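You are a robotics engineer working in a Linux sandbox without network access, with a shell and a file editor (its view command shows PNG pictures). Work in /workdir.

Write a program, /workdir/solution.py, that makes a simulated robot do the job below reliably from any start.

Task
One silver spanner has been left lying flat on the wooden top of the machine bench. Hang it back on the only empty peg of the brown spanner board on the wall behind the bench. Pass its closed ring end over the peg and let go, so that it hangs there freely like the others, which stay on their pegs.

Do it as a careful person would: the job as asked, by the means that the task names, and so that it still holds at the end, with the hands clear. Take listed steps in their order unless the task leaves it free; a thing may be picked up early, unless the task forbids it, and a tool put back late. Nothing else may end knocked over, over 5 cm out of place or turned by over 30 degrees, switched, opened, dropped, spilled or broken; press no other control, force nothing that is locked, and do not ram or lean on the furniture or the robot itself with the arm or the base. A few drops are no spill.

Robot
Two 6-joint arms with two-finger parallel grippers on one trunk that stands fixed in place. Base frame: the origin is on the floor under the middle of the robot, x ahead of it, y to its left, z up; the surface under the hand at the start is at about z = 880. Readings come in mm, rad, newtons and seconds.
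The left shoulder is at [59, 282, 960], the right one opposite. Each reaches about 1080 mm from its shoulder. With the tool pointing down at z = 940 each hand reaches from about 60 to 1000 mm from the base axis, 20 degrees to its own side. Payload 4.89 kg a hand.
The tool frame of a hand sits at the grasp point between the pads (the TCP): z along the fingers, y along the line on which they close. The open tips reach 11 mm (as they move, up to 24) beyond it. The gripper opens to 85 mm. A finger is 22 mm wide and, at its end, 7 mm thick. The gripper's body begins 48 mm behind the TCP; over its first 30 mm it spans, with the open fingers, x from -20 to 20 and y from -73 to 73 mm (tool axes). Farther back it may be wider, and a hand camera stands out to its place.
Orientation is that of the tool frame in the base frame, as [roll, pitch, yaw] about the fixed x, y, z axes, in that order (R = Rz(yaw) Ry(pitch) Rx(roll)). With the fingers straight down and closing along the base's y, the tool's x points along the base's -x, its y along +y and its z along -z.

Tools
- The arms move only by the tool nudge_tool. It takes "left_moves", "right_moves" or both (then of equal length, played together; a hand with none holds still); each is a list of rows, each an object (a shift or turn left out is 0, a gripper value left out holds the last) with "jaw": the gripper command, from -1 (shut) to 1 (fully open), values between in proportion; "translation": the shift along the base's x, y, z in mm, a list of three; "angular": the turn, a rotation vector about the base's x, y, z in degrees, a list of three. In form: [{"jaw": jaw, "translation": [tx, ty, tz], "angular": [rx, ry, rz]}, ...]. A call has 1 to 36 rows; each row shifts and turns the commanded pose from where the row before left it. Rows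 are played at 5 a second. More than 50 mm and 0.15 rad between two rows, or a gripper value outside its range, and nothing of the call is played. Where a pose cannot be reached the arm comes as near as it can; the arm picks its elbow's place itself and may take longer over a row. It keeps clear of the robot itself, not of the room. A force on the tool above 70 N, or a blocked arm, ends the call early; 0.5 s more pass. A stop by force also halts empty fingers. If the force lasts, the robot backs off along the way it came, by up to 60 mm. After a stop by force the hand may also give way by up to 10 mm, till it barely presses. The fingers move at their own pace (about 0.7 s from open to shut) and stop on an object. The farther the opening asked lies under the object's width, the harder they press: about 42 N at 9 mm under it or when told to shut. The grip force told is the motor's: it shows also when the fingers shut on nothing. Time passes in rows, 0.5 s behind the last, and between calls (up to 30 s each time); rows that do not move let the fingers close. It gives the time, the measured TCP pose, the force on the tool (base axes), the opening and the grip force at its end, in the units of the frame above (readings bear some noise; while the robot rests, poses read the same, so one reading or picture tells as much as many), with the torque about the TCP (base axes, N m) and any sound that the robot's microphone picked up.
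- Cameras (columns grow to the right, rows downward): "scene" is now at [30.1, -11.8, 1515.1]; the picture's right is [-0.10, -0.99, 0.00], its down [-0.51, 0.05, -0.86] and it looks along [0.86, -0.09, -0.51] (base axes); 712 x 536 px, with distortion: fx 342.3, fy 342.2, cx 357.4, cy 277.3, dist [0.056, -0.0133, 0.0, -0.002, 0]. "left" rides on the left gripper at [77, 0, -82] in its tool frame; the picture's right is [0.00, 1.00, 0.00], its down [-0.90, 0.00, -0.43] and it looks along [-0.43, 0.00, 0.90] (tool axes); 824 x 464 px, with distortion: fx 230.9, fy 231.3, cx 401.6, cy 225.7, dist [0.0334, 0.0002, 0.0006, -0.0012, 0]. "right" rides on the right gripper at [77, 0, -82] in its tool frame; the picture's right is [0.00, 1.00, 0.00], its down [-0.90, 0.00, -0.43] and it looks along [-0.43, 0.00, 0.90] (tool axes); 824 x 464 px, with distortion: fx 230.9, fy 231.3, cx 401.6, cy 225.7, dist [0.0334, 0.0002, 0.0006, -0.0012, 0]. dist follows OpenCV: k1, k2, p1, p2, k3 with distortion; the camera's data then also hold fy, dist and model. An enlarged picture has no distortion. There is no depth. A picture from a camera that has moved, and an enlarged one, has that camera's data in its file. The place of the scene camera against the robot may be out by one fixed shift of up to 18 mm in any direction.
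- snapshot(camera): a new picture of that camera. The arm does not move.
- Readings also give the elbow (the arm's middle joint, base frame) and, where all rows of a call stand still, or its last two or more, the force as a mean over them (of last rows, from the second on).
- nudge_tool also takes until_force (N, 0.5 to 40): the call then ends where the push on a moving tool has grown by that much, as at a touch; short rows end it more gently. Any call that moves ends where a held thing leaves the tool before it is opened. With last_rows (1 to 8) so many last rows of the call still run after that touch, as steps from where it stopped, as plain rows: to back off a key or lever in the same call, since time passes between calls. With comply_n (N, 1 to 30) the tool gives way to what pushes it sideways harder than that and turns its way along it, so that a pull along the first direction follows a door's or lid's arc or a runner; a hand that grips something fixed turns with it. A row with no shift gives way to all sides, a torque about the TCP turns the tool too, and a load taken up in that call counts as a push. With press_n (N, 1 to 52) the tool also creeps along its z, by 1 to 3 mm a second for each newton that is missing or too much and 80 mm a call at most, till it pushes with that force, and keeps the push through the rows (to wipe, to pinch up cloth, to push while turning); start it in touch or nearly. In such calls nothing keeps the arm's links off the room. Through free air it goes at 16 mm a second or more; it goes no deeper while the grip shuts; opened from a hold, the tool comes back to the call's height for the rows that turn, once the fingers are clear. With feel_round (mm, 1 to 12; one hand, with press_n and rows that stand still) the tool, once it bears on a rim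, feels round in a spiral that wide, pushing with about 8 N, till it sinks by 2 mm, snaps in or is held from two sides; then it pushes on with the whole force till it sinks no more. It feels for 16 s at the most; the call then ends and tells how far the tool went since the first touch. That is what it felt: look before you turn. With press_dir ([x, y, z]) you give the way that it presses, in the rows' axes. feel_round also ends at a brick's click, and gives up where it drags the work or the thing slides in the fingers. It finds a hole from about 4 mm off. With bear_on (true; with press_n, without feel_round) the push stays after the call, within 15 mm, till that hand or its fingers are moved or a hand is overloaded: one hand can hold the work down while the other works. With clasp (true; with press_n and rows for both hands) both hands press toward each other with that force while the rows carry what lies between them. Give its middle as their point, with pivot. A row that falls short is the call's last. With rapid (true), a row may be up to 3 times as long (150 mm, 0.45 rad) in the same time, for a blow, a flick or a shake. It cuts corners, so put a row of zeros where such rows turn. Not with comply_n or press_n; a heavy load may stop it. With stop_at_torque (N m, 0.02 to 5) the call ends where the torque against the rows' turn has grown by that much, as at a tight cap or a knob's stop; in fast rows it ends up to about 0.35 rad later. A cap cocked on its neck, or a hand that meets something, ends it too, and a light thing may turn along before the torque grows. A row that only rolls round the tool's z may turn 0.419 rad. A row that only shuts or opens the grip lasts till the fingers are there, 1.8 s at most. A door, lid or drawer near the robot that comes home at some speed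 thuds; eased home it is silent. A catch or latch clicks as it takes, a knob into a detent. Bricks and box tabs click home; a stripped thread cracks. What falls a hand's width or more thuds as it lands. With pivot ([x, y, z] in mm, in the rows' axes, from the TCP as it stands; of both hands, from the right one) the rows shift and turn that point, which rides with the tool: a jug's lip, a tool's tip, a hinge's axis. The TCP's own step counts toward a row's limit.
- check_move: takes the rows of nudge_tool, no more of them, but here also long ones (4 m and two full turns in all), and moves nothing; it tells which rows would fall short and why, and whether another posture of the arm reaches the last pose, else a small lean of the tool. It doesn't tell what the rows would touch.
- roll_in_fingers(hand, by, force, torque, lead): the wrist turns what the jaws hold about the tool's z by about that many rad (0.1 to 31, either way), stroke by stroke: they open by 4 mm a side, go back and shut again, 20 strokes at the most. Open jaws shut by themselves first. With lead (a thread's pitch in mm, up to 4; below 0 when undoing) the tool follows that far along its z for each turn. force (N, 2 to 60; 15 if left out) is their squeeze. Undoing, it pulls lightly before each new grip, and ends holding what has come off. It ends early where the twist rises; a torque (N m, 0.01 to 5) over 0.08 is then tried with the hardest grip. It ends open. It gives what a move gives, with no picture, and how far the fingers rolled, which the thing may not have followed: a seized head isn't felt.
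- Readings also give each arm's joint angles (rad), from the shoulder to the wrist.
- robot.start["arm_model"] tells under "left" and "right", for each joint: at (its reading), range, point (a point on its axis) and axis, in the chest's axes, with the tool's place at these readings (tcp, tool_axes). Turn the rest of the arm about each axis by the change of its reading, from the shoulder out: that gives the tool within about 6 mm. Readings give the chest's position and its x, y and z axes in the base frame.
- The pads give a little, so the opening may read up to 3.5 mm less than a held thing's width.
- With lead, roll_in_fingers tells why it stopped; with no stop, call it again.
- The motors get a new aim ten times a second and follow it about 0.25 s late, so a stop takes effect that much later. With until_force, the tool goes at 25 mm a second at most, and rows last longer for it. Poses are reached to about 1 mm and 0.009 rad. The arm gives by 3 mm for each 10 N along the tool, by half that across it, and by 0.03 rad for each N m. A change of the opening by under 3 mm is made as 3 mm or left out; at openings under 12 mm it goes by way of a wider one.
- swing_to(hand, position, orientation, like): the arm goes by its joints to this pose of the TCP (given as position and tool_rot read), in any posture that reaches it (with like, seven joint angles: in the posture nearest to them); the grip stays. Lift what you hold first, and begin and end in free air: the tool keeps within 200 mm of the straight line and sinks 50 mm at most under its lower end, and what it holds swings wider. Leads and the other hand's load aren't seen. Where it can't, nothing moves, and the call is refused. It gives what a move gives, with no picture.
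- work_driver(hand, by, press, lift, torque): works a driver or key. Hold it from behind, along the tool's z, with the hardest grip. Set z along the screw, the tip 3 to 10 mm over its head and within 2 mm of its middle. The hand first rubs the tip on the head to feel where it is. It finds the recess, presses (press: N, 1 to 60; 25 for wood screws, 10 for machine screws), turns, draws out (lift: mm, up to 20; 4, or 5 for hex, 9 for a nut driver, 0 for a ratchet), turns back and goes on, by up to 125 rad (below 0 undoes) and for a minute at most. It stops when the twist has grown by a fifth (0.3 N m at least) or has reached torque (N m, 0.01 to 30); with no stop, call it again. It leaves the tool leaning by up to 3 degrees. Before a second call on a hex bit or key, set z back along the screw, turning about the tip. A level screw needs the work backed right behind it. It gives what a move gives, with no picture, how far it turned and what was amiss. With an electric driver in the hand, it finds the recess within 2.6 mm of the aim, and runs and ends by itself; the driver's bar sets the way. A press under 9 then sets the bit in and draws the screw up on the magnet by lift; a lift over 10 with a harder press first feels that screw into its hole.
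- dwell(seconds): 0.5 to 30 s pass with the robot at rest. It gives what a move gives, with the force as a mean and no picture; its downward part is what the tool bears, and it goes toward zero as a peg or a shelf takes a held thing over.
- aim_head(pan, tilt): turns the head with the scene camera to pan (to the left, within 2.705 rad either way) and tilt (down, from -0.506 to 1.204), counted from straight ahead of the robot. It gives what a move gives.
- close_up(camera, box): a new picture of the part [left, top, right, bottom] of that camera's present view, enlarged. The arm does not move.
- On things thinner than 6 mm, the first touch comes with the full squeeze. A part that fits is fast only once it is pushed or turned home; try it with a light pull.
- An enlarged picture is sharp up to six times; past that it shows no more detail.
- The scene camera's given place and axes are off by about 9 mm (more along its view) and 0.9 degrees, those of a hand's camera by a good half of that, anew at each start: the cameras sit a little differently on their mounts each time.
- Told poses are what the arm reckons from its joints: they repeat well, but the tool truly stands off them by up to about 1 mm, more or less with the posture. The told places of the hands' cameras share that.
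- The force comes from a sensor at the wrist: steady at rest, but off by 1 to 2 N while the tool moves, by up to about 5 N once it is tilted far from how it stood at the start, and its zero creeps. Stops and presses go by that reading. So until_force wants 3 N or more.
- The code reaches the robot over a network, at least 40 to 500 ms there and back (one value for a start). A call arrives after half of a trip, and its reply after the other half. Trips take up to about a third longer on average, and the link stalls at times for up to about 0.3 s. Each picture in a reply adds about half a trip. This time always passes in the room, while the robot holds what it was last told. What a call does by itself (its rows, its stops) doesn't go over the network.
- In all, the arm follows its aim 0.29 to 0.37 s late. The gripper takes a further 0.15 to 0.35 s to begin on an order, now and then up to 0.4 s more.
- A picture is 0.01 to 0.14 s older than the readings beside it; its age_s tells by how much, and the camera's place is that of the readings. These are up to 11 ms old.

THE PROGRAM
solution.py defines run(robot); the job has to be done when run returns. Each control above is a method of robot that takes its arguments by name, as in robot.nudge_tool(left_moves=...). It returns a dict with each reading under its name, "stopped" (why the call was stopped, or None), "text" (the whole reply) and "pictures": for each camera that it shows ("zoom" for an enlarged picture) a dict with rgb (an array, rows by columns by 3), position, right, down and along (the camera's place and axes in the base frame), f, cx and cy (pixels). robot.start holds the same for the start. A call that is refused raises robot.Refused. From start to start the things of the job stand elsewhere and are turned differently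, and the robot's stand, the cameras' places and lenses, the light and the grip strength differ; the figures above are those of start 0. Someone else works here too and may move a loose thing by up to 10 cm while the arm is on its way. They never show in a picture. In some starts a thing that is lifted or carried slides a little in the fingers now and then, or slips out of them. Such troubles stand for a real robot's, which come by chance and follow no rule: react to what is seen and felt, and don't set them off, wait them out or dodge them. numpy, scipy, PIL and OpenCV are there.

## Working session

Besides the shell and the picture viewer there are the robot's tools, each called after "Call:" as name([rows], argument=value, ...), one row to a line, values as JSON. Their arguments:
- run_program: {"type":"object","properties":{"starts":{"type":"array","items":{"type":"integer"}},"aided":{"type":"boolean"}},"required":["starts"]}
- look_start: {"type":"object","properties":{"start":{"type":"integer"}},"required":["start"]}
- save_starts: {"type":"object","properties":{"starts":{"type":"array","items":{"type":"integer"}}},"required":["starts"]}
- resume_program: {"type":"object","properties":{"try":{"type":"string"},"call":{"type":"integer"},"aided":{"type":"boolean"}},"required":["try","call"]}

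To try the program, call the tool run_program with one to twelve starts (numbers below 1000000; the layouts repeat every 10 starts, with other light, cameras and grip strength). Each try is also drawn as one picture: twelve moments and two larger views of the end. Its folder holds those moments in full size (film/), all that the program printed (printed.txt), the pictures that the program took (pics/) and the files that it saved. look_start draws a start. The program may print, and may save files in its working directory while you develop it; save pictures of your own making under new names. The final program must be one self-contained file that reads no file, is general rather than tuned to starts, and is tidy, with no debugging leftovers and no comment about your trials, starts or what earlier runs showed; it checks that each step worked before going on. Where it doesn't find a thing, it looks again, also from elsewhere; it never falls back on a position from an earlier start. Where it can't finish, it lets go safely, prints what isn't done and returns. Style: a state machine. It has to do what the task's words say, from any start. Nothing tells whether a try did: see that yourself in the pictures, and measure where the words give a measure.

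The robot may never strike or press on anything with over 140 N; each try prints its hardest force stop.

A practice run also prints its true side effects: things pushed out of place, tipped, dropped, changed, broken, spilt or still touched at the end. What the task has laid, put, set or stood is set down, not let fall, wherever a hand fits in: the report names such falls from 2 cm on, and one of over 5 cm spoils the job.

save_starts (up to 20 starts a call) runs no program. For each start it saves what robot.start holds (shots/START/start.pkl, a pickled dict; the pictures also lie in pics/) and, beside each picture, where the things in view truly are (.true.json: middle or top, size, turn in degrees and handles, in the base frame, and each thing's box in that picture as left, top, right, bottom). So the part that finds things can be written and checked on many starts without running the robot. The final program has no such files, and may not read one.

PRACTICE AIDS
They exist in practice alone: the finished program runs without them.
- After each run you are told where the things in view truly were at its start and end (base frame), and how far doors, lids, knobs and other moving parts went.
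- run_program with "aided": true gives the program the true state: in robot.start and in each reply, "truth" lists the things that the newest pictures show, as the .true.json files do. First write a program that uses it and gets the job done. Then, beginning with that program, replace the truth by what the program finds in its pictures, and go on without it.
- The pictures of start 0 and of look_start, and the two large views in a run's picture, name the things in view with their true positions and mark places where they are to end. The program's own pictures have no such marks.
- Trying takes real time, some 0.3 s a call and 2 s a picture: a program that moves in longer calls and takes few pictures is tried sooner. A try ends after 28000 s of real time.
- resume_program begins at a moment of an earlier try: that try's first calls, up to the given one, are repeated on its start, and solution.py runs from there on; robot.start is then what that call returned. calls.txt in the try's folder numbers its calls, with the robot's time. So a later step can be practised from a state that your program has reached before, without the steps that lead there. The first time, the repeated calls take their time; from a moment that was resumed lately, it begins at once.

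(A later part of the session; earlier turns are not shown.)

Call:
run_program(starts=[0,8])

```text
start 0: the program ran to its end; ended at 158 s after 63 calls; force stops 0; side effects: none; picture: runs/011_start0/film.png
truly, at the start (base frame, mm): spanner middle [331.0, -11.0, 883.0], turned 33.0 degrees; seventh spanner peg top [963.0, -65.0, 1547.0], turned -90.0 degrees; arbor press ram middle [490.0, 130.0, 1175.0], slid to 0.0 (shut 0.0, open 78.0); ultrasonic bath lid middle [538.0, -350.0, 1078.0], turned to -0.0 degrees (shut 0.0, open 100.0); arbor press lever middle [612.0, 62.0, 1342.0], turned to 0.0 degrees (shut 0.0, open 124.0); ultrasonic start button middle [432.0, -360.0, 935.0], slid to -0.0 (shut 0.0, open 5.0); ultrasonic timer dial middle [429.0, -295.0, 920.0], turned to 0.0 degrees (shut 0.0, open 60.0); ultrasonic bath switch middle [424.0, -230.0, 919.0], turned to -25.0 degrees (shut -25.0, open 25.0); drill quill middle [510.0, 630.0, 1253.0], slid to -0.0 (shut 0.0, open 70.0); cream case bearing middle [598.0, -70.0, 958.0], slid to 0.0 (shut 0.0, open 10.0); drilled mounting plate middle [480.0, 430.0, 886.0], turned 78.0 degrees; crankcase half middle [598.0, -70.0, 917.0], turned 90.0 degrees; greasy bearing middle [350.0, -450.0, 885.0], turned 90.0 degrees; shop rag middle [728.0, 392.0, 881.0], its own corners [[827.0, 288.0, 881.0], [833.0, 486.0, 881.0], [634.0, 492.0, 881.0], [628.0, 295.0, 881.0]], 100% lying open
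truly, at the end (base frame, mm): spanner middle [959.0, -65.0, 1455.0], turned -85.0 degrees; seventh spanner peg top [963.0, -65.0, 1547.0], turned -90.0 degrees; arbor press ram middle [490.0, 130.0, 1175.0], slid to 0.0 (shut 0.0, open 78.0); ultrasonic bath lid middle [538.0, -350.0, 1078.0], turned to -0.0 degrees (shut 0.0, open 100.0); arbor press lever middle [612.0, 62.0, 1342.0], turned to 0.0 degrees (shut 0.0, open 124.0); ultrasonic start button middle [432.0, -360.0, 935.0], slid to -0.0 (shut 0.0, open 5.0); ultrasonic timer dial middle [429.0, -295.0, 920.0], turned to 0.0 degrees (shut 0.0, open 60.0); ultrasonic bath switch middle [424.0, -230.0, 919.0], turned to -25.0 degrees (shut -25.0, open 25.0); drill quill middle [510.0, 630.0, 1253.0], slid to -0.0 (shut 0.0, open 70.0); cream case bearing middle [598.0, -70.0, 958.0], slid to 0.0 (shut 0.0, open 10.0); drilled mounting plate middle [480.0, 430.0, 886.0], turned 78.0 degrees; crankcase half middle [598.0, -70.0, 917.0], turned 90.0 degrees; greasy bearing middle [350.0, -450.0, 885.0], turned 90.0 degrees; shop rag middle [728.0, 392.0, 881.0], its own corners [[827.0, 288.0, 881.0], [833.0, 486.0, 881.0], [634.0, 492.0, 881.0], [628.0, 295.0, 881.0]], 100% lying open
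truly, parts that move: arbor press ram slides from 0 (shut) to 78 (open) mm: 0 at the start, 0 to 0 on the way, 0 at the end; ultrasonic bath lid turns from 0 (shut) to 100 (open) degrees: -0 at the start, -0 to -0 on the way, -0 at the end; arbor press lever turns from 0 (shut) to 124 (open) degrees: 0 at the start, 0 to 0 on the way, 0 at the end; ultrasonic start button slides from 0 (shut) to 5 (open) mm: -0 at the start, -0 to -0 on the way, -0 at the end; ultrasonic timer dial turns from 0 (shut) to 60 (open) degrees: 0 at the start, 0 to 0 on the way, 0 at the end; ultrasonic bath switch turns from -25 (shut) to 25 (open) degrees: -25 at the start, -25 to -25 on the way, -25 at the end; drill quill slides from 0 (shut) to 70 (open) mm: -0 at the start, -0 to -0 on the way, -0 at the end; cream case bearing slides from 0 (shut) to 10 (open) mm: 0 at the start, 0 to 0 on the way, 0 at the end
    calibrate True [ 5.5  0.3 -5. ] [ 0.1  0.2 -0.8] (1.1s)
    read_board [989.1 148.7] -0.2 peg 6 (0.3s)
START_SEARCH     detect_spanner 3 [428. -50. 880.] -> [331.1 -10.7 883.2] x[-0.54  0.84 -0.01] roll -1 [0.64 0.65 0.16 0.5 ] (8.2s)
INSPECT     face_up [330.8 -10.6 884.1] x[-0.53  0.85  0.01] roll 1 (0.0s)
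    plan_grasp bench [989.  147.6] [96.   0.  20.7] [0. 0. 0.] 24.4 True (0.8s)
REACH_DOWN     come_down [331.  -10.7 884.1] x[-0.53  0.85  0.  ] roll 0 (0.3s)
TAKE CARRY     measure_held 1.5 [96.2  0.1 22.3] [ 0.6 -1.5  0.3] [0.64 0.56] (0.3s)
AIM     meet [ 937.3  -66.5 1548.6] 0.10 (0.0s)
    measure_held 0.2 [96.3  0.1 22.4] [ 0.3 -0.4  0.5] [0.64 0.29] (0.4s)
THREAD     measure_held 0.3 [96.2  0.1 22.2] [ 0.5 -1.1  0. ] [0.59 0.23] (0.4s)
RELEASE VERIFY FINISH RECOVER Done: the spanner hangs on its peg.

start 8: the program ran to its end; ended at 150 s after 57 calls; force stops 0; side effects: none; picture: runs/011_start8/film.png
truly, at the start (base frame, mm): spanner middle [493.0, -50.0, 883.0], turned 90.0 degrees; seventh spanner peg top [963.0, -115.0, 1547.0], turned -90.0 degrees; ultrasonic bath lid middle [538.0, -400.0, 1078.0], turned to -0.0 degrees (shut 0.0, open 100.0); arbor press ram middle [490.0, 80.0, 1175.0], slid to 0.0 (shut 0.0, open 78.0); drill quill middle [510.0, 580.0, 1253.0], slid to -0.0 (shut 0.0, open 70.0); drill guard middle [445.0, 580.0, 1215.0], turned to 0.0 degrees (shut 0.0, open 110.0); arbor press lever middle [612.0, 12.0, 1342.0], turned to 0.0 degrees (shut 0.0, open 124.0); cream case bearing middle [549.0, -120.0, 958.0], slid to 0.0 (shut 0.0, open 10.0); ultrasonic bath switch middle [424.0, -280.0, 919.0], turned to -25.0 degrees (shut -25.0, open 25.0); drill feed lever middle [529.0, 495.0, 1475.0], turned to -0.0 degrees (shut 0.0, open 100.0); ultrasonic timer dial middle [429.0, -345.0, 920.0], turned to -0.0 degrees (shut 0.0, open 60.0); ultrasonic start button middle [432.0, -410.0, 935.0], slid to -0.0 (shut 0.0, open 5.0); drilled mounting plate middle [480.0, 380.0, 886.0], turned 78.0 degrees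; crankcase half middle [549.0, -120.0, 917.0], turned 90.0 degrees; shop rag middle [728.0, 342.0, 881.0], its own corners [[827.0, 238.0, 881.0], [833.0, 436.0, 881.0], [634.0, 442.0, 881.0], [628.0, 245.0, 881.0]], 100% lying open; greasy bearing middle [350.0, -500.0, 885.0], turned 90.0 degrees
truly, at the end (base frame, mm): spanner middle [960.0, -114.0, 1455.0], turned -91.0 degrees; seventh spanner peg top [963.0, -115.0, 1547.0], turned -90.0 degrees; ultrasonic bath lid middle [538.0, -400.0, 1078.0], turned to -0.0 degrees (shut 0.0, open 100.0); arbor press ram middle [490.0, 80.0, 1175.0], slid to 0.0 (shut 0.0, open 78.0); drill quill middle [510.0, 580.0, 1253.0], slid to -0.0 (shut 0.0, open 70.0); drill guard middle [445.0, 580.0, 1215.0], turned to 0.0 degrees (shut 0.0, open 110.0); arbor press lever middle [612.0, 12.0, 1342.0], turned to 0.0 degrees (shut 0.0, open 124.0); cream case bearing middle [549.0, -120.0, 958.0], slid to 0.0 (shut 0.0, open 10.0); ultrasonic bath switch middle [424.0, -280.0, 919.0], turned to -25.0 degrees (shut -25.0, open 25.0); drill feed lever middle [529.0, 495.0, 1475.0], turned to -0.0 degrees (shut 0.0, open 100.0); ultrasonic timer dial middle [429.0, -345.0, 920.0], turned to -0.0 degrees (shut 0.0, open 60.0); ultrasonic start button middle [432.0, -410.0, 935.0], slid to -0.0 (shut 0.0, open 5.0); drilled mounting plate middle [480.0, 380.0, 886.0], turned 78.0 degrees; crankcase half middle [549.0, -120.0, 917.0], turned 90.0 degrees; shop rag middle [728.0, 342.0, 881.0], its own corners [[827.0, 238.0, 881.0], [833.0, 436.0, 881.0], [634.0, 442.0, 881.0], [628.0, 245.0, 881.0]], 100% lying open; greasy bearing middle [350.0, -500.0, 885.0], turned 90.0 degrees
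truly, parts that move: ultrasonic bath lid turns from 0 (shut) to 100 (open) degrees: -0 at the start, -0 to -0 on the way, -0 at the end; arbor press ram slides from 0 (shut) to 78 (open) mm: 0 at the start, 0 to 0 on the way, 0 at the end; drill quill slides from 0 (shut) to 70 (open) mm: -0 at the start, -0 to -0 on the way, -0 at the end; drill guard turns from 0 (shut) to 110 (open) degrees: 0 at the start, 0 to 0 on the way, 0 at the end; arbor press lever turns from 0 (shut) to 124 (open) degrees: 0 at the start, 0 to 0 on the way, 0 at the end; cream case bearing slides from 0 (shut) to 10 (open) mm: 0 at the start, 0 to 0 on the way, 0 at the end; ultrasonic bath switch turns from -25 (shut) to 25 (open) degrees: -25 at the start, -25 to -25 on the way, -25 at the end; drill feed lever turns from 0 (shut) to 100 (open) degrees: -0 at the start, -0 to -0 on the way, -0 at the end
    calibrate True [-3.7 -2.3  8. ] [ 0.1 -0.2  0.3] (0.8s)
    read_board [987.6 100.8] 0.2 peg 6 (0.3s)
START_SEARCH     detect_spanner 3 [ 428. -102.  880.] -> [492.5 -50.7 884.4] x[-1.   -0.   -0.01] roll -7 [0.64 0.61 0.68 0.38] (8.2s)
INSPECT     face_up [492.2 -50.4 883.9] x[-1.  0.  0.] roll -1 (0.0s)
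    plan_grasp bench [988.3 102.5] [76.   0.  20.7] [0. 0. 0.] 24.4 True (0.7s)
REACH_DOWN     come_down [492.  -49.6 884.2] x[-1. -0.  0.] roll 0 (0.3s)
TAKE CARRY     measure_held 1.5 [75.5  0.3 22.8] [-0.1  1.2  0. ] [0.56 0.44] (0.3s)
AIM     meet [ 937.1 -115.4 1548.9] 0.03 (0.0s)
    measure_held 0.1 [75.5  0.3 22.6] [0.4 0.8 0.5] [0.59 0.32] (0.4s)
THREAD     measure_held 0.2 [75.4  0.3 22.8] [-0.  -0.8 -0.1] [0.63 0.31] (0.3s)
RELEASE VERIFY FINISH RECOVER Done: the spanner hangs on its peg.
```

View /workdir/runs/011_start0/film.png

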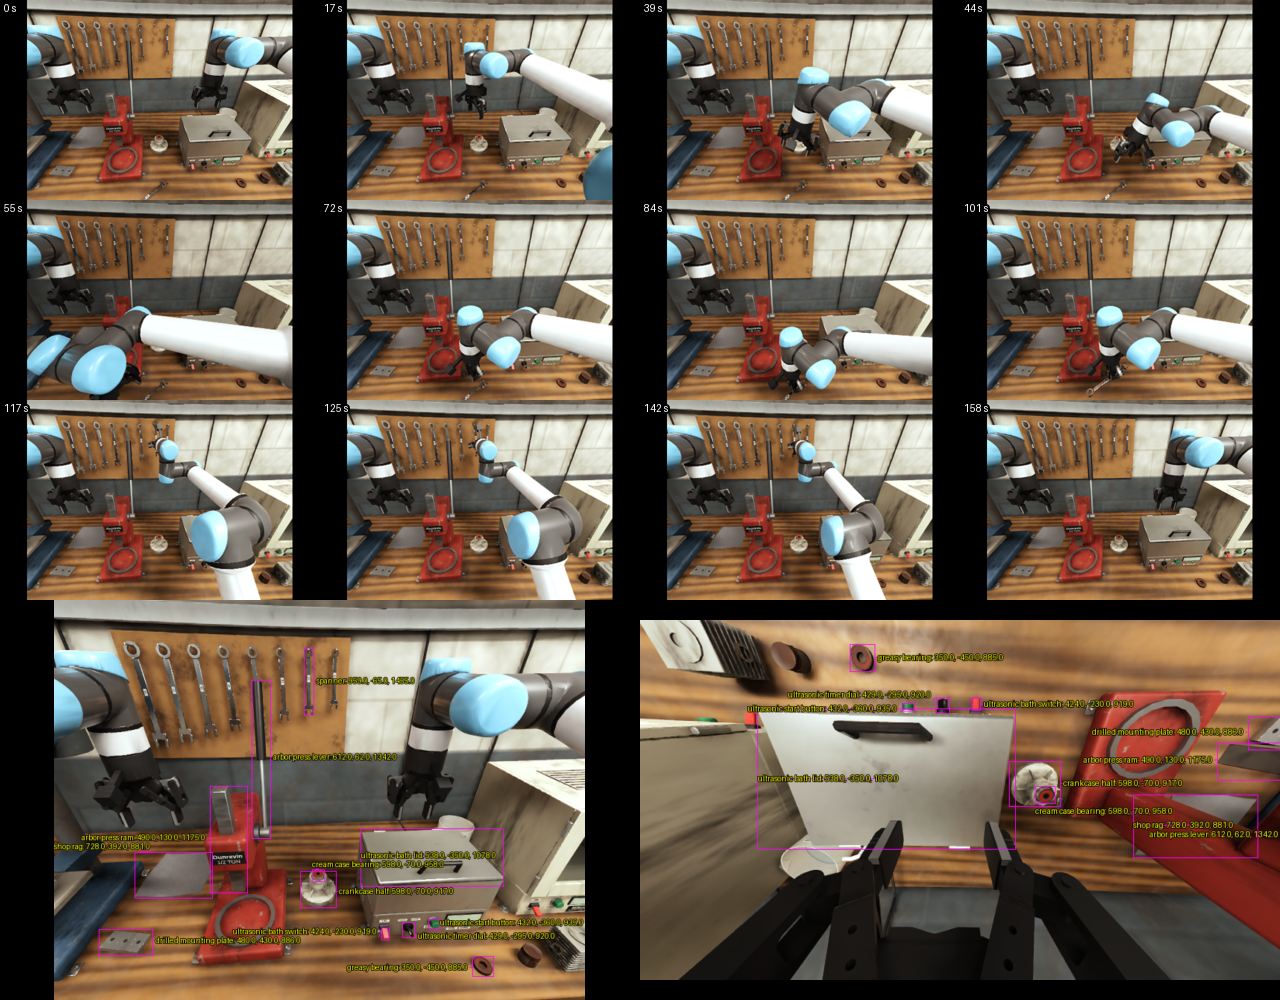

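Call:
run_program(starts=[2,3,4,9,15])

```text
start 2: the program ran to its end; ended at 1242 s after 434 calls; force stops 0; side effects: wall spanner is still touched; picture: runs/012_start2/film.png
truly, at the start (base frame, mm): spanner middle [368.0, -50.0, 883.0], turned 90.0 degrees; seventh spanner peg top [963.0, -115.0, 1547.0], turned -90.0 degrees; ultrasonic bath lid middle [538.0, -400.0, 1078.0], turned to -0.0 degrees (shut 0.0, open 100.0); arbor press ram middle [490.0, 80.0, 1175.0], slid to 0.0 (shut 0.0, open 78.0); drill quill middle [510.0, 580.0, 1253.0], slid to -0.0 (shut 0.0, open 70.0); drill guard middle [445.0, 580.0, 1215.0], turned to 0.0 degrees (shut 0.0, open 110.0); arbor press lever middle [612.0, 12.0, 1342.0], turned to 0.0 degrees (shut 0.0, open 124.0); ultrasonic bath switch middle [424.0, -280.0, 919.0], turned to -25.0 degrees (shut -25.0, open 25.0); ultrasonic timer dial middle [429.0, -345.0, 920.0], turned to -0.0 degrees (shut 0.0, open 60.0); cream case bearing middle [424.0, -120.0, 958.0], slid to 0.0 (shut 0.0, open 10.0); ultrasonic start button middle [432.0, -410.0, 935.0], slid to -0.0 (shut 0.0, open 5.0); drilled mounting plate middle [480.0, 380.0, 886.0], turned 78.0 degrees; crankcase half middle [424.0, -120.0, 917.0], turned 90.0 degrees; shop rag middle [728.0, 342.0, 881.0], its own corners [[827.0, 238.0, 881.0], [833.0, 436.0, 881.0], [634.0, 442.0, 881.0], [628.0, 245.0, 881.0]], 100% lying open; greasy bearing middle [350.0, -500.0, 885.0], turned 90.0 degrees
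truly, at the end (base frame, mm): spanner middle [904.0, -109.0, 1008.0], turned 27.0 degrees; seventh spanner peg top [963.0, -115.0, 1547.0], turned -90.0 degrees; arbor press ram middle [490.0, 80.0, 1175.0], slid to 0.0 (shut 0.0, open 78.0); drill quill middle [510.0, 580.0, 1253.0], slid to -0.0 (shut 0.0, open 70.0); drill guard middle [445.0, 580.0, 1215.0], turned to 0.0 degrees (shut 0.0, open 110.0); arbor press lever middle [612.0, 12.0, 1342.0], turned to 0.0 degrees (shut 0.0, open 124.0); drilled mounting plate middle [480.0, 380.0, 886.0], turned 78.0 degrees; shop rag middle [728.0, 342.0, 881.0], its own corners [[827.0, 238.0, 881.0], [833.0, 436.0, 881.0], [634.0, 442.0, 881.0], [628.0, 245.0, 881.0]], 100% lying open; spanner middle [965.0, -30.0, 1445.0], turned -90.0 degrees; spanner middle [965.0, 55.0, 1436.0], turned -90.0 degrees; spanner middle [965.0, -200.0, 1464.0], turned -90.0 degrees
truly, parts that move: ultrasonic bath lid turns from 0 (shut) to 100 (open) degrees: -0 at the start, -0 to -0 on the way, -0 at the end; arbor press ram slides from 0 (shut) to 78 (open) mm: 0 at the start, 0 to 0 on the way, 0 at the end; drill quill slides from 0 (shut) to 70 (open) mm: -0 at the start, -0 to -0 on the way, -0 at the end; drill guard turns from 0 (shut) to 110 (open) degrees: 0 at the start, 0 to 0 on the way, 0 at the end; arbor press lever turns from 0 (shut) to 124 (open) degrees: 0 at the start, 0 to 0 on the way, 0 at the end; ultrasonic bath switch turns from -25 (shut) to 25 (open) degrees: -25 at the start, -25 to -25 on the way, -25 at the end; ultrasonic timer dial turns from 0 (shut) to 60 (open) degrees: -0 at the start, -0 to -0 on the way, -0 at the end; cream case bearing slides from 0 (shut) to 10 (open) mm: 0 at the start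, 0 to 0 on the way, 0 at the end
 [0.8  0.64 0.52 0.53] (5.2s)
INSPECT     face_up [ 886.2 -119.6  882.2] x[-0.47  0.88  0.01] roll 0 (0.0s)
    plan_grasp bench [989.6  98.7] [86.7  0.7  9. ] [ 5. 10. -0.] 24.4 True (5.1s)
REACH_DOWN     come_down [ 885.9 -119.1  883.6] x[-0.47  0.88  0.  ] roll 0 (0.3s)
TAKE take: the spanner has slipped in the fingers
RECOVER     recover tool [ 884. -121. 1017.] w 0.0 last [ 885. -120.  984.] (0.0s)
START_SEARCH     detect_spanner 2 [ 870. -120.  880.] -> [ 892.4 -112.5  882.3] x[-0.37  0.93  0.01] roll 3 [0.79 0.63 0.53 0.53] (5.0s)
INSPECT     face_up [ 892.5 -112.7  882.6] x[-0.38  0.93  0.01] roll 0 (0.0s)
    plan_grasp bench [989.6  98.7] [ 74.7   1.9 -22.6] [ 5. 35. -0.] 24.4 False (18.3s)
REACH_DOWN reach_down: the spanner is no longer where it was seen
RECOVER     recover tool [ 887. -106. 1033.] w 24.8 last [ 892. -113.  882.] (0.0s)
START_SEARCH     detect_spanner 2 [ 870. -113.  880.] -> [ 892.2 -112.9  883. ] x[-0.37  0.93  0.01] roll -3 [0.78 0.66 0.53 0.54] (4.7s)
INSPECT     face_up [ 892.4 -113.   882.5] x[-0.38  0.93  0.01] roll 1 (0.0s)
    plan_grasp bench [989.6  98.7] [ 74.7   1.9 -22.6] [ 5. 35. -0.] 24.4 False (17.5s)
REACH_DOWN     come_down [ 893.  -112.8  881.8] x[-0.38  0.93  0.  ] roll 0 (0.4s)
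TAKE take: the spanner has slipped in the fingers
RECOVER     recover tool [ 888. -105. 1032.] w 0.0 last [ 892. -113. 1006.] (0.0s)
START_SEARCH     detect_spanner 2 [ 870. -113.  880.] -> [ 903.  -108.4  883.2] x[-0.45  0.9   0.  ] roll 1 [0.78 0.6  0.53 0.52] (5.2s)
INSPECT     face_up [ 903.2 -108.1  882.4] x[-0.45  0.89  0.01] roll -1 (0.0s)
    plan_grasp bench [989.6  98.7] [ 71.4   1.8 -20.3] [ 5. 35. -0.] 24.4 False (13.9s)
REACH_DOWN     come_down [ 903.9 -108.3  881.5] x[-0.45  0.89  0.  ] roll 0 (0.3s)
TAKE LAY_DOWN lay_down: there is no free place to set the spanner down
RECOVER     recover tool [ 897.  -98. 1032.] w 13.2 last [ 903. -108.  883.] (0.0s)
CARRY     measure_held 2.7 [ 71.6   2.6 -19. ] [ 4.4 34.1  0.8] [0.61 0.37] (0.4s)
LAY_DOWN lay_down: there is no free place to set the spanner down
RECOVER     recover tool [ 897.  -98. 1032.] w 13.2 last [ 903. -108.  883.] (0.0s)
CARRY     measure_held 0.4 [ 71.7   2.5 -19.4] [ 4.8 34.4  0.8] [0.61 0.39] (0.4s)
LAY_DOWN lay_down: there is no free place to set the spanner down
FINISH RECOVER     recover tool [ 897.  -98. 1032.] w 13.2 last [ 903. -108.  883.] (0.0s)
LAY_DOWN finish: there is no free place to set the spanner down
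Not done: the spanner is not on its peg.

start 3: the program ran to its end; ended at 256 s after 92 calls; force stops 0; side effects: none; picture: runs/012_start3/film.png
truly, at the start (base frame, mm): spanner middle [373.0, 0.0, 883.0], turned 90.0 degrees; seventh spanner peg top [963.0, -65.0, 1547.0], turned -90.0 degrees; arbor press ram middle [490.0, 130.0, 1175.0], slid to 0.0 (shut 0.0, open 78.0); ultrasonic bath lid middle [538.0, -350.0, 1078.0], turned to -0.0 degrees (shut 0.0, open 100.0); arbor press lever middle [612.0, 62.0, 1342.0], turned to 0.0 degrees (shut 0.0, open 124.0); ultrasonic start button middle [432.0, -360.0, 935.0], slid to -0.0 (shut 0.0, open 5.0); ultrasonic timer dial middle [429.0, -295.0, 920.0], turned to 0.0 degrees (shut 0.0, open 60.0); ultrasonic bath switch middle [424.0, -230.0, 919.0], turned to -25.0 degrees (shut -25.0, open 25.0); drill quill middle [510.0, 630.0, 1253.0], slid to -0.0 (shut 0.0, open 70.0); drill guard middle [445.0, 630.0, 1215.0], turned to 0.0 degrees (shut 0.0, open 110.0); cream case bearing middle [429.0, -70.0, 958.0], slid to 0.0 (shut 0.0, open 10.0); drill feed lever middle [529.0, 545.0, 1475.0], turned to -0.0 degrees (shut 0.0, open 100.0); drilled mounting plate middle [480.0, 430.0, 886.0], turned 78.0 degrees; crankcase half middle [429.0, -70.0, 917.0], turned 90.0 degrees; greasy bearing middle [350.0, -450.0, 885.0], turned 90.0 degrees; shop rag middle [728.0, 392.0, 881.0], its own corners [[827.0, 288.0, 881.0], [833.0, 486.0, 881.0], [634.0, 492.0, 881.0], [628.0, 295.0, 881.0]], 100% lying open
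truly, at the end (base frame, mm): spanner middle [961.0, -64.0, 1455.0], turned -80.0 degrees; seventh spanner peg top [963.0, -65.0, 1547.0], turned -90.0 degrees; arbor press ram middle [490.0, 130.0, 1175.0], slid to 0.0 (shut 0.0, open 78.0); ultrasonic bath lid middle [538.0, -350.0, 1078.0], turned to -0.0 degrees (shut 0.0, open 100.0); arbor press lever middle [612.0, 62.0, 1342.0], turned to 0.0 degrees (shut 0.0, open 124.0); ultrasonic start button middle [432.0, -360.0, 935.0], slid to -0.0 (shut 0.0, open 5.0); ultrasonic timer dial middle [429.0, -295.0, 920.0], turned to 0.0 degrees (shut 0.0, open 60.0); ultrasonic bath switch middle [424.0, -230.0, 919.0], turned to -25.0 degrees (shut -25.0, open 25.0); drill quill middle [510.0, 630.0, 1253.0], slid to -0.0 (shut 0.0, open 70.0); cream case bearing middle [429.0, -70.0, 958.0], slid to 0.0 (shut 0.0, open 10.0); drill guard middle [445.0, 630.0, 1215.0], turned to 0.0 degrees (shut 0.0, open 110.0); drill feed lever middle [529.0, 545.0, 1475.0], turned to -0.0 degrees (shut 0.0, open 100.0); drilled mounting plate middle [480.0, 430.0, 886.0], turned 78.0 degrees; crankcase half middle [429.0, -70.0, 917.0], turned 90.0 degrees; greasy bearing middle [350.0, -450.0, 885.0], turned 90.0 degrees; shop rag middle [728.0, 392.0, 881.0], its own corners [[827.0, 288.0, 881.0], [833.0, 486.0, 881.0], [634.0, 492.0, 881.0], [628.0, 295.0, 881.0]], 100% lying open
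truly, parts that move: arbor press ram slides from 0 (shut) to 78 (open) mm: 0 at the start, 0 to 0 on the way, 0 at the end; ultrasonic bath lid turns from 0 (shut) to 100 (open) degrees: -0 at the start, -0 to -0 on the way, -0 at the end; arbor press lever turns from 0 (shut) to 124 (open) degrees: 0 at the start, 0 to 0 on the way, 0 at the end; ultrasonic start button slides from 0 (shut) to 5 (open) mm: -0 at the start, -0 to -0 on the way, -0 at the end; ultrasonic timer dial turns from 0 (shut) to 60 (open) degrees: 0 at the start, 0 to 0 on the way, 0 at the end; ultrasonic bath switch turns from -25 (shut) to 25 (open) degrees: -25 at the start, -25 to -25 on the way, -25 at the end; drill quill slides from 0 (shut) to 70 (open) mm: -0 at the start, -0 to -0 on the way, -0 at the end; drill guard turns from 0 (shut) to 110 (open) degrees: 0 at the start, 0 to 0 on the way, 0 at the end
    calibrate True [ 2.7  0.9 -0.5] [-0.4 -0.3  0.2] (0.7s)
    read_board [990.4 147.4] -0.1 peg 6 (0.3s)
START_SEARCH     detect_spanner 3 [430. -52. 880.] -> [372.6  -1.8 882.7] x[-1.    0.    0.01] roll -0 [0.73 0.67 0.44 0.55] (8.4s)
INSPECT     face_up [372.5  -1.7 882.9] x[-1.    0.    0.01] roll -0 (0.0s)
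    plan_grasp bench [988.2 147.7] [72.   0.  20.7] [0. 0. 0.] 24.4 True (0.8s)
REACH_DOWN     come_down [372.1  -0.6 882.9] x[-1.  0.  0.] roll 0 (0.3s)
TAKE take: the spanner has slipped in the fingers
RECOVER     recover tool [ 361.   -1. 1026.] w 0.0 last [372.  -1. 905.] (0.0s)
START_SEARCH     detect_spanner 3 [372.  -1. 880.] -> [371.8  -1.4 882.3] x[-1.    0.    0.01] roll 1 [0.7  0.66 0.4  0.46] (8.5s)
INSPECT     face_up [371.9  -1.4 882.6] x[-1.    0.    0.01] roll -0 (0.0s)
    plan_grasp bench [987.7 147.8] [76.   0.  20.7] [0. 0. 0.] 24.4 True (0.8s)
REACH_DOWN     come_down [371.7  -0.4 882.4] x[-1.  0.  0.] roll 0 (0.3s)
TAKE CARRY     measure_held 1.0 [75.7  0.1 22.8] [0.4 1.8 0.2] [0.72 0.52] (0.4s)
AIM     meet [ 939.4  -66.5 1547. ] 0.02 (0.0s)
    measure_held 0.1 [75.6  0.1 22.7] [0.8 0.7 0.7] [0.54 0.32] (0.4s)
THREAD     measure_held 0.1 [75.6  0.2 22.8] [ 0.3 -0.2 -0.2] [0.57 0.32] (0.5s)
RELEASE VERIFY FINISH RECOVER Done: the spanner hangs on its peg.

start 4: the program ran to its end; ended at 347 s after 136 calls; force stops 0; side effects: none; picture: runs/012_start4/film.png
truly, at the start (base frame, mm): spanner middle [389.0, -50.0, 883.0], turned 90.0 degrees; seventh spanner peg top [963.0, -115.0, 1547.0], turned -90.0 degrees; ultrasonic bath lid middle [538.0, -400.0, 1078.0], turned to -0.0 degrees (shut 0.0, open 100.0); arbor press ram middle [490.0, 80.0, 1175.0], slid to 0.0 (shut 0.0, open 78.0); drill quill middle [510.0, 580.0, 1253.0], slid to -0.0 (shut 0.0, open 70.0); drill guard middle [445.0, 580.0, 1215.0], turned to 0.0 degrees (shut 0.0, open 110.0); arbor press lever middle [612.0, 12.0, 1342.0], turned to 0.0 degrees (shut 0.0, open 124.0); ultrasonic bath switch middle [424.0, -280.0, 919.0], turned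 to -25.0 degrees (shut -25.0, open 25.0); cream case bearing middle [445.0, -120.0, 958.0], slid to 0.0 (shut 0.0, open 10.0); drill feed lever middle [529.0, 495.0, 1475.0], turned to -0.0 degrees (shut 0.0, open 100.0); ultrasonic timer dial middle [429.0, -345.0, 920.0], turned to -0.0 degrees (shut 0.0, open 60.0); ultrasonic start button middle [432.0, -410.0, 935.0], slid to -0.0 (shut 0.0, open 5.0); drilled mounting plate middle [480.0, 380.0, 886.0], turned 78.0 degrees; crankcase half middle [445.0, -120.0, 917.0], turned 90.0 degrees; shop rag middle [728.0, 342.0, 881.0], its own corners [[827.0, 238.0, 881.0], [833.0, 436.0, 881.0], [634.0, 442.0, 881.0], [628.0, 245.0, 881.0]], 100% lying open; greasy bearing middle [350.0, -500.0, 885.0], turned 90.0 degrees
truly, at the end (base frame, mm): spanner middle [962.0, -115.0, 1455.0], turned -92.0 degrees; seventh spanner peg top [963.0, -115.0, 1547.0], turned -90.0 degrees; ultrasonic bath lid middle [538.0, -400.0, 1078.0], turned to -0.0 degrees (shut 0.0, open 100.0); arbor press ram middle [490.0, 80.0, 1175.0], slid to 0.0 (shut 0.0, open 78.0); drill quill middle [510.0, 580.0, 1253.0], slid to -0.0 (shut 0.0, open 70.0); drill guard middle [445.0, 580.0, 1215.0], turned to 0.0 degrees (shut 0.0, open 110.0); arbor press lever middle [612.0, 12.0, 1342.0], turned to 0.0 degrees (shut 0.0, open 124.0); ultrasonic bath switch middle [424.0, -280.0, 919.0], turned to -25.0 degrees (shut -25.0, open 25.0); cream case bearing middle [445.0, -120.0, 958.0], slid to 0.0 (shut 0.0, open 10.0); drill feed lever middle [529.0, 495.0, 1475.0], turned to -0.0 degrees (shut 0.0, open 100.0); ultrasonic timer dial middle [429.0, -345.0, 920.0], turned to -0.0 degrees (shut 0.0, open 60.0); ultrasonic start button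 middle [432.0, -410.0, 935.0], slid to -0.0 (shut 0.0, open 5.0); drilled mounting plate middle [480.0, 380.0, 886.0], turned 78.0 degrees; crankcase half middle [445.0, -120.0, 917.0], turned 90.0 degrees; shop rag middle [728.0, 342.0, 881.0], its own corners [[827.0, 238.0, 881.0], [833.0, 436.0, 881.0], [634.0, 442.0, 881.0], [628.0, 245.0, 881.0]], 100% lying open; greasy bearing middle [350.0, -500.0, 885.0], turned 90.0 degrees
truly, parts that move: ultrasonic bath lid turns from 0 (shut) to 100 (open) degrees: -0 at the start, -0 to -0 on the way, -0 at the end; arbor press ram slides from 0 (shut) to 78 (open) mm: 0 at the start, 0 to 0 on the way, 0 at the end; drill quill slides from 0 (shut) to 70 (open) mm: -0 at the start, -0 to -0 on the way, -0 at the end; drill guard turns from 0 (shut) to 110 (open) degrees: 0 at the start, 0 to 0 on the way, 0 at the end; arbor press lever turns from 0 (shut) to 124 (open) degrees: 0 at the start, 0 to 0 on the way, 0 at the end; ultrasonic bath switch turns from -25 (shut) to 25 (open) degrees: -25 at the start, -25 to -25 on the way, -25 at the end; cream case bearing slides from 0 (shut) to 10 (open) mm: 0 at the start, 0 to 0 on the way, 0 at the end; drill feed lever turns from 0 (shut) to 100 (open) degrees: -0 at the start, -0 to -0 on the way, -0 at the end
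.  880.] -> [390.6 -51.1 884.6] x[-1.    0.   -0.03] roll -3 [0.69 0.57 0.57 0.47] (8.7s)
INSPECT     face_up [389.5 -51.2 884.1] x[-1.    0.01  0.01] roll 0 (0.0s)
    plan_grasp bench [989.2  98.9] [76.   0.  20.7] [0. 0. 0.] 24.4 True (0.8s)
REACH_DOWN     come_down [389.  -49.6 883.2] x[-1.  0.  0.] roll 0 (0.3s)
TAKE CARRY     measure_held 1.2 [76.6  0.3 22.9] [-0.1  0.2 -0.4] [0.57 0.46] (0.4s)
carry: the spanner has slipped in the fingers
RECOVER     recover tool [ 539. -109. 1164.] w 0.0 last [ 552. -112. 1145.] (0.0s)
START_SEARCH     detect_spanner 3 [ 552. -112.  880.] -> [565.  -49.3 883.1] x[-1.   -0.07  0.  ] roll -2 [0.74 0.53 0.71 0.33] (7.4s)
INSPECT     face_up [564.6 -48.1 883.6] x[-1.   -0.06  0.01] roll 1 (0.0s)
    plan_grasp bench [990.1 100.2] [56.   0.8 20.7] [0. 0. 0.] 22.9 True (0.8s)
REACH_DOWN     come_down [563.5 -47.5 883.3] x[-1.   -0.06  0.  ] roll 0 (0.3s)
TAKE CARRY     measure_held 1.0 [55.4  0.2 22.9] [-0.2  1.5  0.1] [0.48 0.27] (0.4s)
carry: the spanner has slipped in the fingers
RECOVER     recover tool [ 656.  -81. 1089.] w 0.0 last [ 687.  -90. 1071.] (0.0s)
START_SEARCH     detect_spanner 3 [687. -90. 880.] -> [ 660.3 -102.1  885.3] x[-0.94  0.33 -0.02] roll -1 [0.64 0.5  0.41 0.38] (7.3s)
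INSPECT     face_up [ 660.5 -100.8  883.7] x[-0.94  0.34  0.  ] roll 2 (0.0s)
    plan_grasp bench [988.8  99.9] [88.   0.  20.7] [0. 0. 0.] 24.4 True (0.8s)
REACH_DOWN     come_down [660.  -99.9 882.9] x[-0.94  0.34  0.  ] roll 0 (0.3s)
TAKE CARRY     measure_held 1.3 [88.7  0.4 22. ] [-0.2 -1.6 -0.2] [0.5  0.48] (0.4s)
AIM     meet [ 938.8 -117.  1548. ] 0.15 (0.0s)
    measure_held 4.6 [84.2  0.3 23. ] [-0.4 -0.  -0.2] [0.67 0.23] (0.4s)
aim: the spanner has moved in the fingers
RECOVER     recover tool [ 868.  -98. 1470.] w 12.7 last [ 660. -102.  885.] (0.0s)
CARRY     measure_held 0.3 [84.1  0.3 22.7] [-0.  -1.2 -0.2] [0.69 0.49] (0.3s)
AIM     meet [ 938.9 -116.8 1548. ] 0.04 (0.0s)
    measure_held 3.9 [80.3  0.3 23.5] [ 0.  -0.1 -0.3] [0.65 0.25] (0.3s)
aim: the spanner has moved in the fingers
RECOVER     recover tool [ 864.  -97. 1474.] w 12.7 last [ 660. -102.  885.] (0.0s)
CARRY     measure_held 0.5 [80.2  0.3 23. ] [ 0.6 -1.5 -0.2] [0.67 0.4 ] (0.3s)
AIM     meet [ 939.3 -116.8 1547.8] 0.06 (0.0s)
    measure_held 0.3 [80.2  0.2 23.3] [ 0.6 -2.1 -0.3] [0.64 0.27] (0.3s)
THREAD     measure_held 0.2 [80.3  0.3 23.4] [ 0.3 -1.3 -0.3] [0.68 0.28] (0.3s)
RELEASE VERIFY FINISH RECOVER Done: the spanner hangs on its peg.

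start 9: the program ran to its end; ended at 863 s after 282 calls; force stops 0; side effects: none; picture: runs/012_start9/film.png
truly, at the start (base frame, mm): spanner middle [397.0, -63.0, 883.0], turned 76.0 degrees; seventh spanner peg top [963.0, -115.0, 1547.0], turned -90.0 degrees; ultrasonic bath lid middle [538.0, -400.0, 1078.0], turned to -0.0 degrees (shut 0.0, open 100.0); arbor press ram middle [490.0, 80.0, 1175.0], slid to 0.0 (shut 0.0, open 78.0); drill quill middle [510.0, 580.0, 1253.0], slid to -0.0 (shut 0.0, open 70.0); drill guard middle [445.0, 580.0, 1215.0], turned to 0.0 degrees (shut 0.0, open 110.0); arbor press lever middle [612.0, 12.0, 1342.0], turned to 0.0 degrees (shut 0.0, open 124.0); ultrasonic bath switch middle [424.0, -280.0, 919.0], turned to -25.0 degrees (shut -25.0, open 25.0); ultrasonic timer dial middle [429.0, -345.0, 920.0], turned to -0.0 degrees (shut 0.0, open 60.0); cream case bearing middle [598.0, -120.0, 958.0], slid to 0.0 (shut 0.0, open 10.0); ultrasonic start button middle [432.0, -410.0, 935.0], slid to -0.0 (shut 0.0, open 5.0); drilled mounting plate middle [480.0, 380.0, 886.0], turned 78.0 degrees; crankcase half middle [598.0, -120.0, 917.0], turned 90.0 degrees; shop rag middle [728.0, 342.0, 881.0], its own corners [[827.0, 238.0, 881.0], [833.0, 436.0, 881.0], [634.0, 442.0, 881.0], [628.0, 245.0, 881.0]], 100% lying open; greasy bearing middle [350.0, -500.0, 885.0], turned 90.0 degrees
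truly, at the end (base frame, mm): spanner middle [961.0, -116.0, 1455.0], turned 88.0 degrees; seventh spanner peg top [963.0, -115.0, 1547.0], turned -90.0 degrees; ultrasonic bath lid middle [538.0, -400.0, 1078.0], turned to -0.0 degrees (shut 0.0, open 100.0); arbor press ram middle [490.0, 80.0, 1175.0], slid to 0.0 (shut 0.0, open 78.0); drill quill middle [510.0, 580.0, 1253.0], slid to -0.0 (shut 0.0, open 70.0); drill guard middle [445.0, 580.0, 1215.0], turned to 0.0 degrees (shut 0.0, open 110.0); arbor press lever middle [612.0, 12.0, 1342.0], turned to 0.0 degrees (shut 0.0, open 124.0); ultrasonic bath switch middle [424.0, -280.0, 919.0], turned to -25.0 degrees (shut -25.0, open 25.0); ultrasonic timer dial middle [429.0, -345.0, 920.0], turned to -0.0 degrees (shut 0.0, open 60.0); cream case bearing middle [598.0, -120.0, 958.0], slid to 0.0 (shut 0.0, open 10.0); ultrasonic start button middle [432.0, -410.0, 935.0], slid to -0.0 (shut 0.0, open 5.0); drilled mounting plate middle [480.0, 380.0, 886.0], turned 78.0 degrees; crankcase half middle [598.0, -120.0, 917.0], turned 90.0 degrees; shop rag middle [728.0, 342.0, 881.0], its own corners [[827.0, 238.0, 881.0], [833.0, 436.0, 881.0], [634.0, 442.0, 881.0], [628.0, 245.0, 881.0]], 100% lying open; greasy bearing middle [350.0, -500.0, 885.0], turned 90.0 degrees
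truly, parts that move: ultrasonic bath lid turns from 0 (shut) to 100 (open) degrees: -0 at the start, -0 to -0 on the way, -0 at the end; arbor press ram slides from 0 (shut) to 78 (open) mm: 0 at the start, 0 to 0 on the way, 0 at the end; drill quill slides from 0 (shut) to 70 (open) mm: -0 at the start, -0 to -0 on the way, -0 at the end; drill guard turns from 0 (shut) to 110 (open) degrees: 0 at the start, 0 to 0 on the way, 0 at the end; arbor press lever turns from 0 (shut) to 124 (open) degrees: 0 at the start, 0 to 0 on the way, 0 at the end; ultrasonic bath switch turns from -25 (shut) to 25 (open) degrees: -25 at the start, -25 to -25 on the way, -25 at the end; ultrasonic timer dial turns from 0 (shut) to 60 (open) degrees: -0 at the start, -0 to -0 on the way, -0 at the end; cream case bearing slides from 0 (shut) to 10 (open) mm: 0 at the start, 0 to 0 on the way, 0 at the end
 0.01] roll -3 (0.0s)
    plan_grasp bench [986.7  98.7] [40.  -0.2 22.4] [-5.  0.  0.] 24.4 True (2.1s)
REACH_DOWN     come_down [ 680.8 -123.9  882. ] x[-0.09  1.    0.  ] roll 0 (0.3s)
TAKE take: the spanner has slipped in the fingers
RECOVER     recover tool [ 678.  -81. 1029.] w 0.0 last [ 681. -124.  916.] (0.0s)
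START_SEARCH     detect_spanner 3 [ 681. -124.  880.] -> [ 678.9 -122.9  883.6] x[-0.07  1.    0.  ] roll 2 [ 0.57  0.65 -0.42  0.62] (6.6s)
INSPECT     face_up [ 679.6 -122.9  883.1] x[-0.07  1.   -0.  ] roll -1 (0.0s)
    plan_grasp bench [987.9  98.7] [40.  -0.2 22.4] [-5.  0.  0.] 24.4 True (1.9s)
REACH_DOWN     come_down [ 679.8 -122.6  881.5] x[-0.08  1.    0.  ] roll 0 (0.3s)
TAKE take: the spanner has slipped in the fingers
RECOVER     recover tool [ 678.  -80. 1030.] w 0.0 last [ 680. -123.  915.] (0.0s)
START_SEARCH     detect_spanner 3 [ 680. -123.  880.] -> [ 678.  -121.2  884.7] x[-0.07  1.    0.  ] roll 5 [ 0.54  0.63 -0.38  0.62] (6.7s)
INSPECT     face_up [ 678.7 -121.2  883.2] x[-0.07  1.    0.  ] roll -1 (0.0s)
    plan_grasp bench [986.7  98.8] [40.  -0.2 22.4] [-5.  0.  0.] 24.4 True (1.5s)
REACH_DOWN reach_down: the spanner is no longer where it was seen
RECOVER     recover tool [ 678.  -78. 1031.] w 24.7 last [ 678. -121.  885.] (0.0s)
START_SEARCH     detect_spanner 3 [ 678. -121.  880.] -> [ 677.9 -121.1  883.7] x[-0.07  1.    0.  ] roll 2 [ 0.54  0.6  -0.4   0.62] (7.6s)
INSPECT     face_up [ 678.6 -121.2  883. ] x[-0.07  1.    0.  ] roll -1 (0.0s)
    plan_grasp bench [988.4  98.6] [40.  -0.2 22.4] [-5.  0.  0.] 24.4 True (1.5s)
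REACH_DOWN     come_down [ 679.2 -120.7  882.2] x[-0.08  1.    0.  ] roll 0 (0.3s)
TAKE CARRY     measure_held inf [40.3  0.  22.7] [-4.8  0.4 -0.1] [0.44 0.11] (0.4s)
LAY_DOWN START_SEARCH     detect_spanner 3 [ 790. -141.  880.] -> [ 789.6 -140.4  882.5] x[-1.    0.    0.03] roll 3 [ 0.66  0.48 -0.14  0.42] (7.6s)
INSPECT     face_up [ 790.7 -140.4  883.2] x[-1.    0.    0.01] roll 0 (0.0s)
    plan_grasp bench [987.2  97.8] [88.   0.  20.7] [0. 0. 0.] 24.4 True (0.8s)
REACH_DOWN     come_down [ 790.7 -141.   882.1] x[-1.  0.  0.] roll 0 (0.3s)
TAKE CARRY     measure_held 2.7 [88. -0. 25.] [ 0.1  1.5 -0.4] [0.72 0.55] (0.4s)
AIM     meet [ 939.9 -115.2 1547.4] 0.20 (0.0s)
    measure_held 0.1 [88.1 -0.1 25. ] [-0.1  3.1 -0.3] [0.75 0.28] (0.4s)
THREAD     measure_held 0.1 [88.  -0.1 24.9] [-0.2  2.2 -0.3] [0.75 0.25] (0.4s)
RELEASE VERIFY FINISH RECOVER Done: the spanner hangs on its peg.

start 15: the program ran to its end; ended at 141 s after 58 calls; force stops 0; side effects: none; picture: runs/012_start15/film.png
truly, at the start (base frame, mm): spanner middle [732.0, -378.0, 883.0], turned 45.0 degrees; seventh spanner peg top [953.0, -692.0, 1547.0], turned -135.0 degrees; arbor press ram middle [757.0, -219.0, 1175.0], slid to 0.0 (shut 0.0, open 78.0); arbor press lever middle [795.0, -354.0, 1342.0], turned to 0.0 degrees (shut 0.0, open 124.0); ultrasonic bath switch middle [456.0, -427.0, 919.0], turned to -25.0 degrees (shut -25.0, open 25.0); ultrasonic bath lid middle [451.0, -592.0, 1078.0], turned to -0.0 degrees (shut 0.0, open 100.0); ultrasonic timer dial middle [413.0, -477.0, 920.0], turned to -0.0 degrees (shut 0.0, open 60.0); cream case bearing middle [722.0, -467.0, 958.0], slid to 0.0 (shut 0.0, open 10.0); ultrasonic start button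 middle [369.0, -524.0, 935.0], slid to -0.0 (shut 0.0, open 5.0); crankcase half middle [722.0, -467.0, 917.0], turned 45.0 degrees
truly, at the end (base frame, mm): spanner middle [951.0, -689.0, 1455.0], turned -133.0 degrees; seventh spanner peg top [953.0, -692.0, 1547.0], turned -135.0 degrees; arbor press ram middle [757.0, -219.0, 1175.0], slid to 0.0 (shut 0.0, open 78.0); arbor press lever middle [795.0, -354.0, 1342.0], turned to 0.0 degrees (shut 0.0, open 124.0); ultrasonic bath switch middle [456.0, -427.0, 919.0], turned to -25.0 degrees (shut -25.0, open 25.0); ultrasonic bath lid middle [451.0, -592.0, 1078.0], turned to -0.0 degrees (shut 0.0, open 100.0); ultrasonic timer dial middle [413.0, -477.0, 920.0], turned to -0.0 degrees (shut 0.0, open 60.0); cream case bearing middle [722.0, -467.0, 958.0], slid to 0.0 (shut 0.0, open 10.0); ultrasonic start button middle [369.0, -524.0, 935.0], slid to -0.0 (shut 0.0, open 5.0); crankcase half middle [722.0, -467.0, 917.0], turned 45.0 degrees
truly, parts that move: arbor press ram slides from 0 (shut) to 78 (open) mm: 0 at the start, 0 to 0 on the way, 0 at the end; arbor press lever turns from 0 (shut) to 124 (open) degrees: 0 at the start, 0 to 0 on the way, 0 at the end; ultrasonic bath switch turns from -25 (shut) to 25 (open) degrees: -25 at the start, -25 to -25 on the way, -25 at the end; ultrasonic bath lid turns from 0 (shut) to 100 (open) degrees: -0 at the start, -0 to -0 on the way, -0 at the end; ultrasonic timer dial turns from 0 (shut) to 60 (open) degrees: -0 at the start, -0 to -0 on the way, -0 at the end; cream case bearing slides from 0 (shut) to 10 (open) mm: 0 at the start, 0 to 0 on the way, 0 at the end; ultrasonic start button slides from 0 (shut) to 5 (open) mm: -0 at the start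, -0 to -0 on the way, -0 at the end; bearings drawer slides from 0 (shut) to 336 (open) mm: 0 at the start, 0 to 0 on the way, 0 at the end
    calibrate True [-2.6  0.5  7.3] [ 0.   0.  -0.4] (0.8s)
    read_board [1123.6 -559.3] -44.9 peg 6 (0.3s)
START_SEARCH     detect_spanner 3 [ 586. -306.  880.] -> [ 730.3 -377.4  881.8] x[-0.71  0.71  0.02] roll 3 [0.5  0.53 0.65 0.71] (7.0s)
INSPECT     face_up [ 730.7 -377.6  882.7] x[-0.71  0.71  0.01] roll -2 (0.0s)
    plan_grasp bench [1124.2 -555.2] [76.   0.  20.7] [0. 0. 0.] 24.4 True (0.9s)
REACH_DOWN     come_down [ 731.2 -377.6  883.4] x[-0.71  0.71  0.  ] roll 0 (0.3s)
TAKE CARRY     measure_held 1.3 [76.5  0.3 22.2] [0.1 1.1 0.2] [0.55 0.44] (0.4s)
AIM     meet [ 936.  -673.4 1548.1] 0.00 (0.0s)
    measure_held 0.2 [76.4  0.2 22.2] [ 0.3  1.3 -0.5] [0.58 0.3 ] (0.3s)
THREAD     measure_held 0.1 [76.5  0.2 22.1] [ 0.1  1.8 -0.2] [0.58 0.25] (0.4s)
RELEASE VERIFY FINISH RECOVER Done: the spanner hangs on its peg.
```

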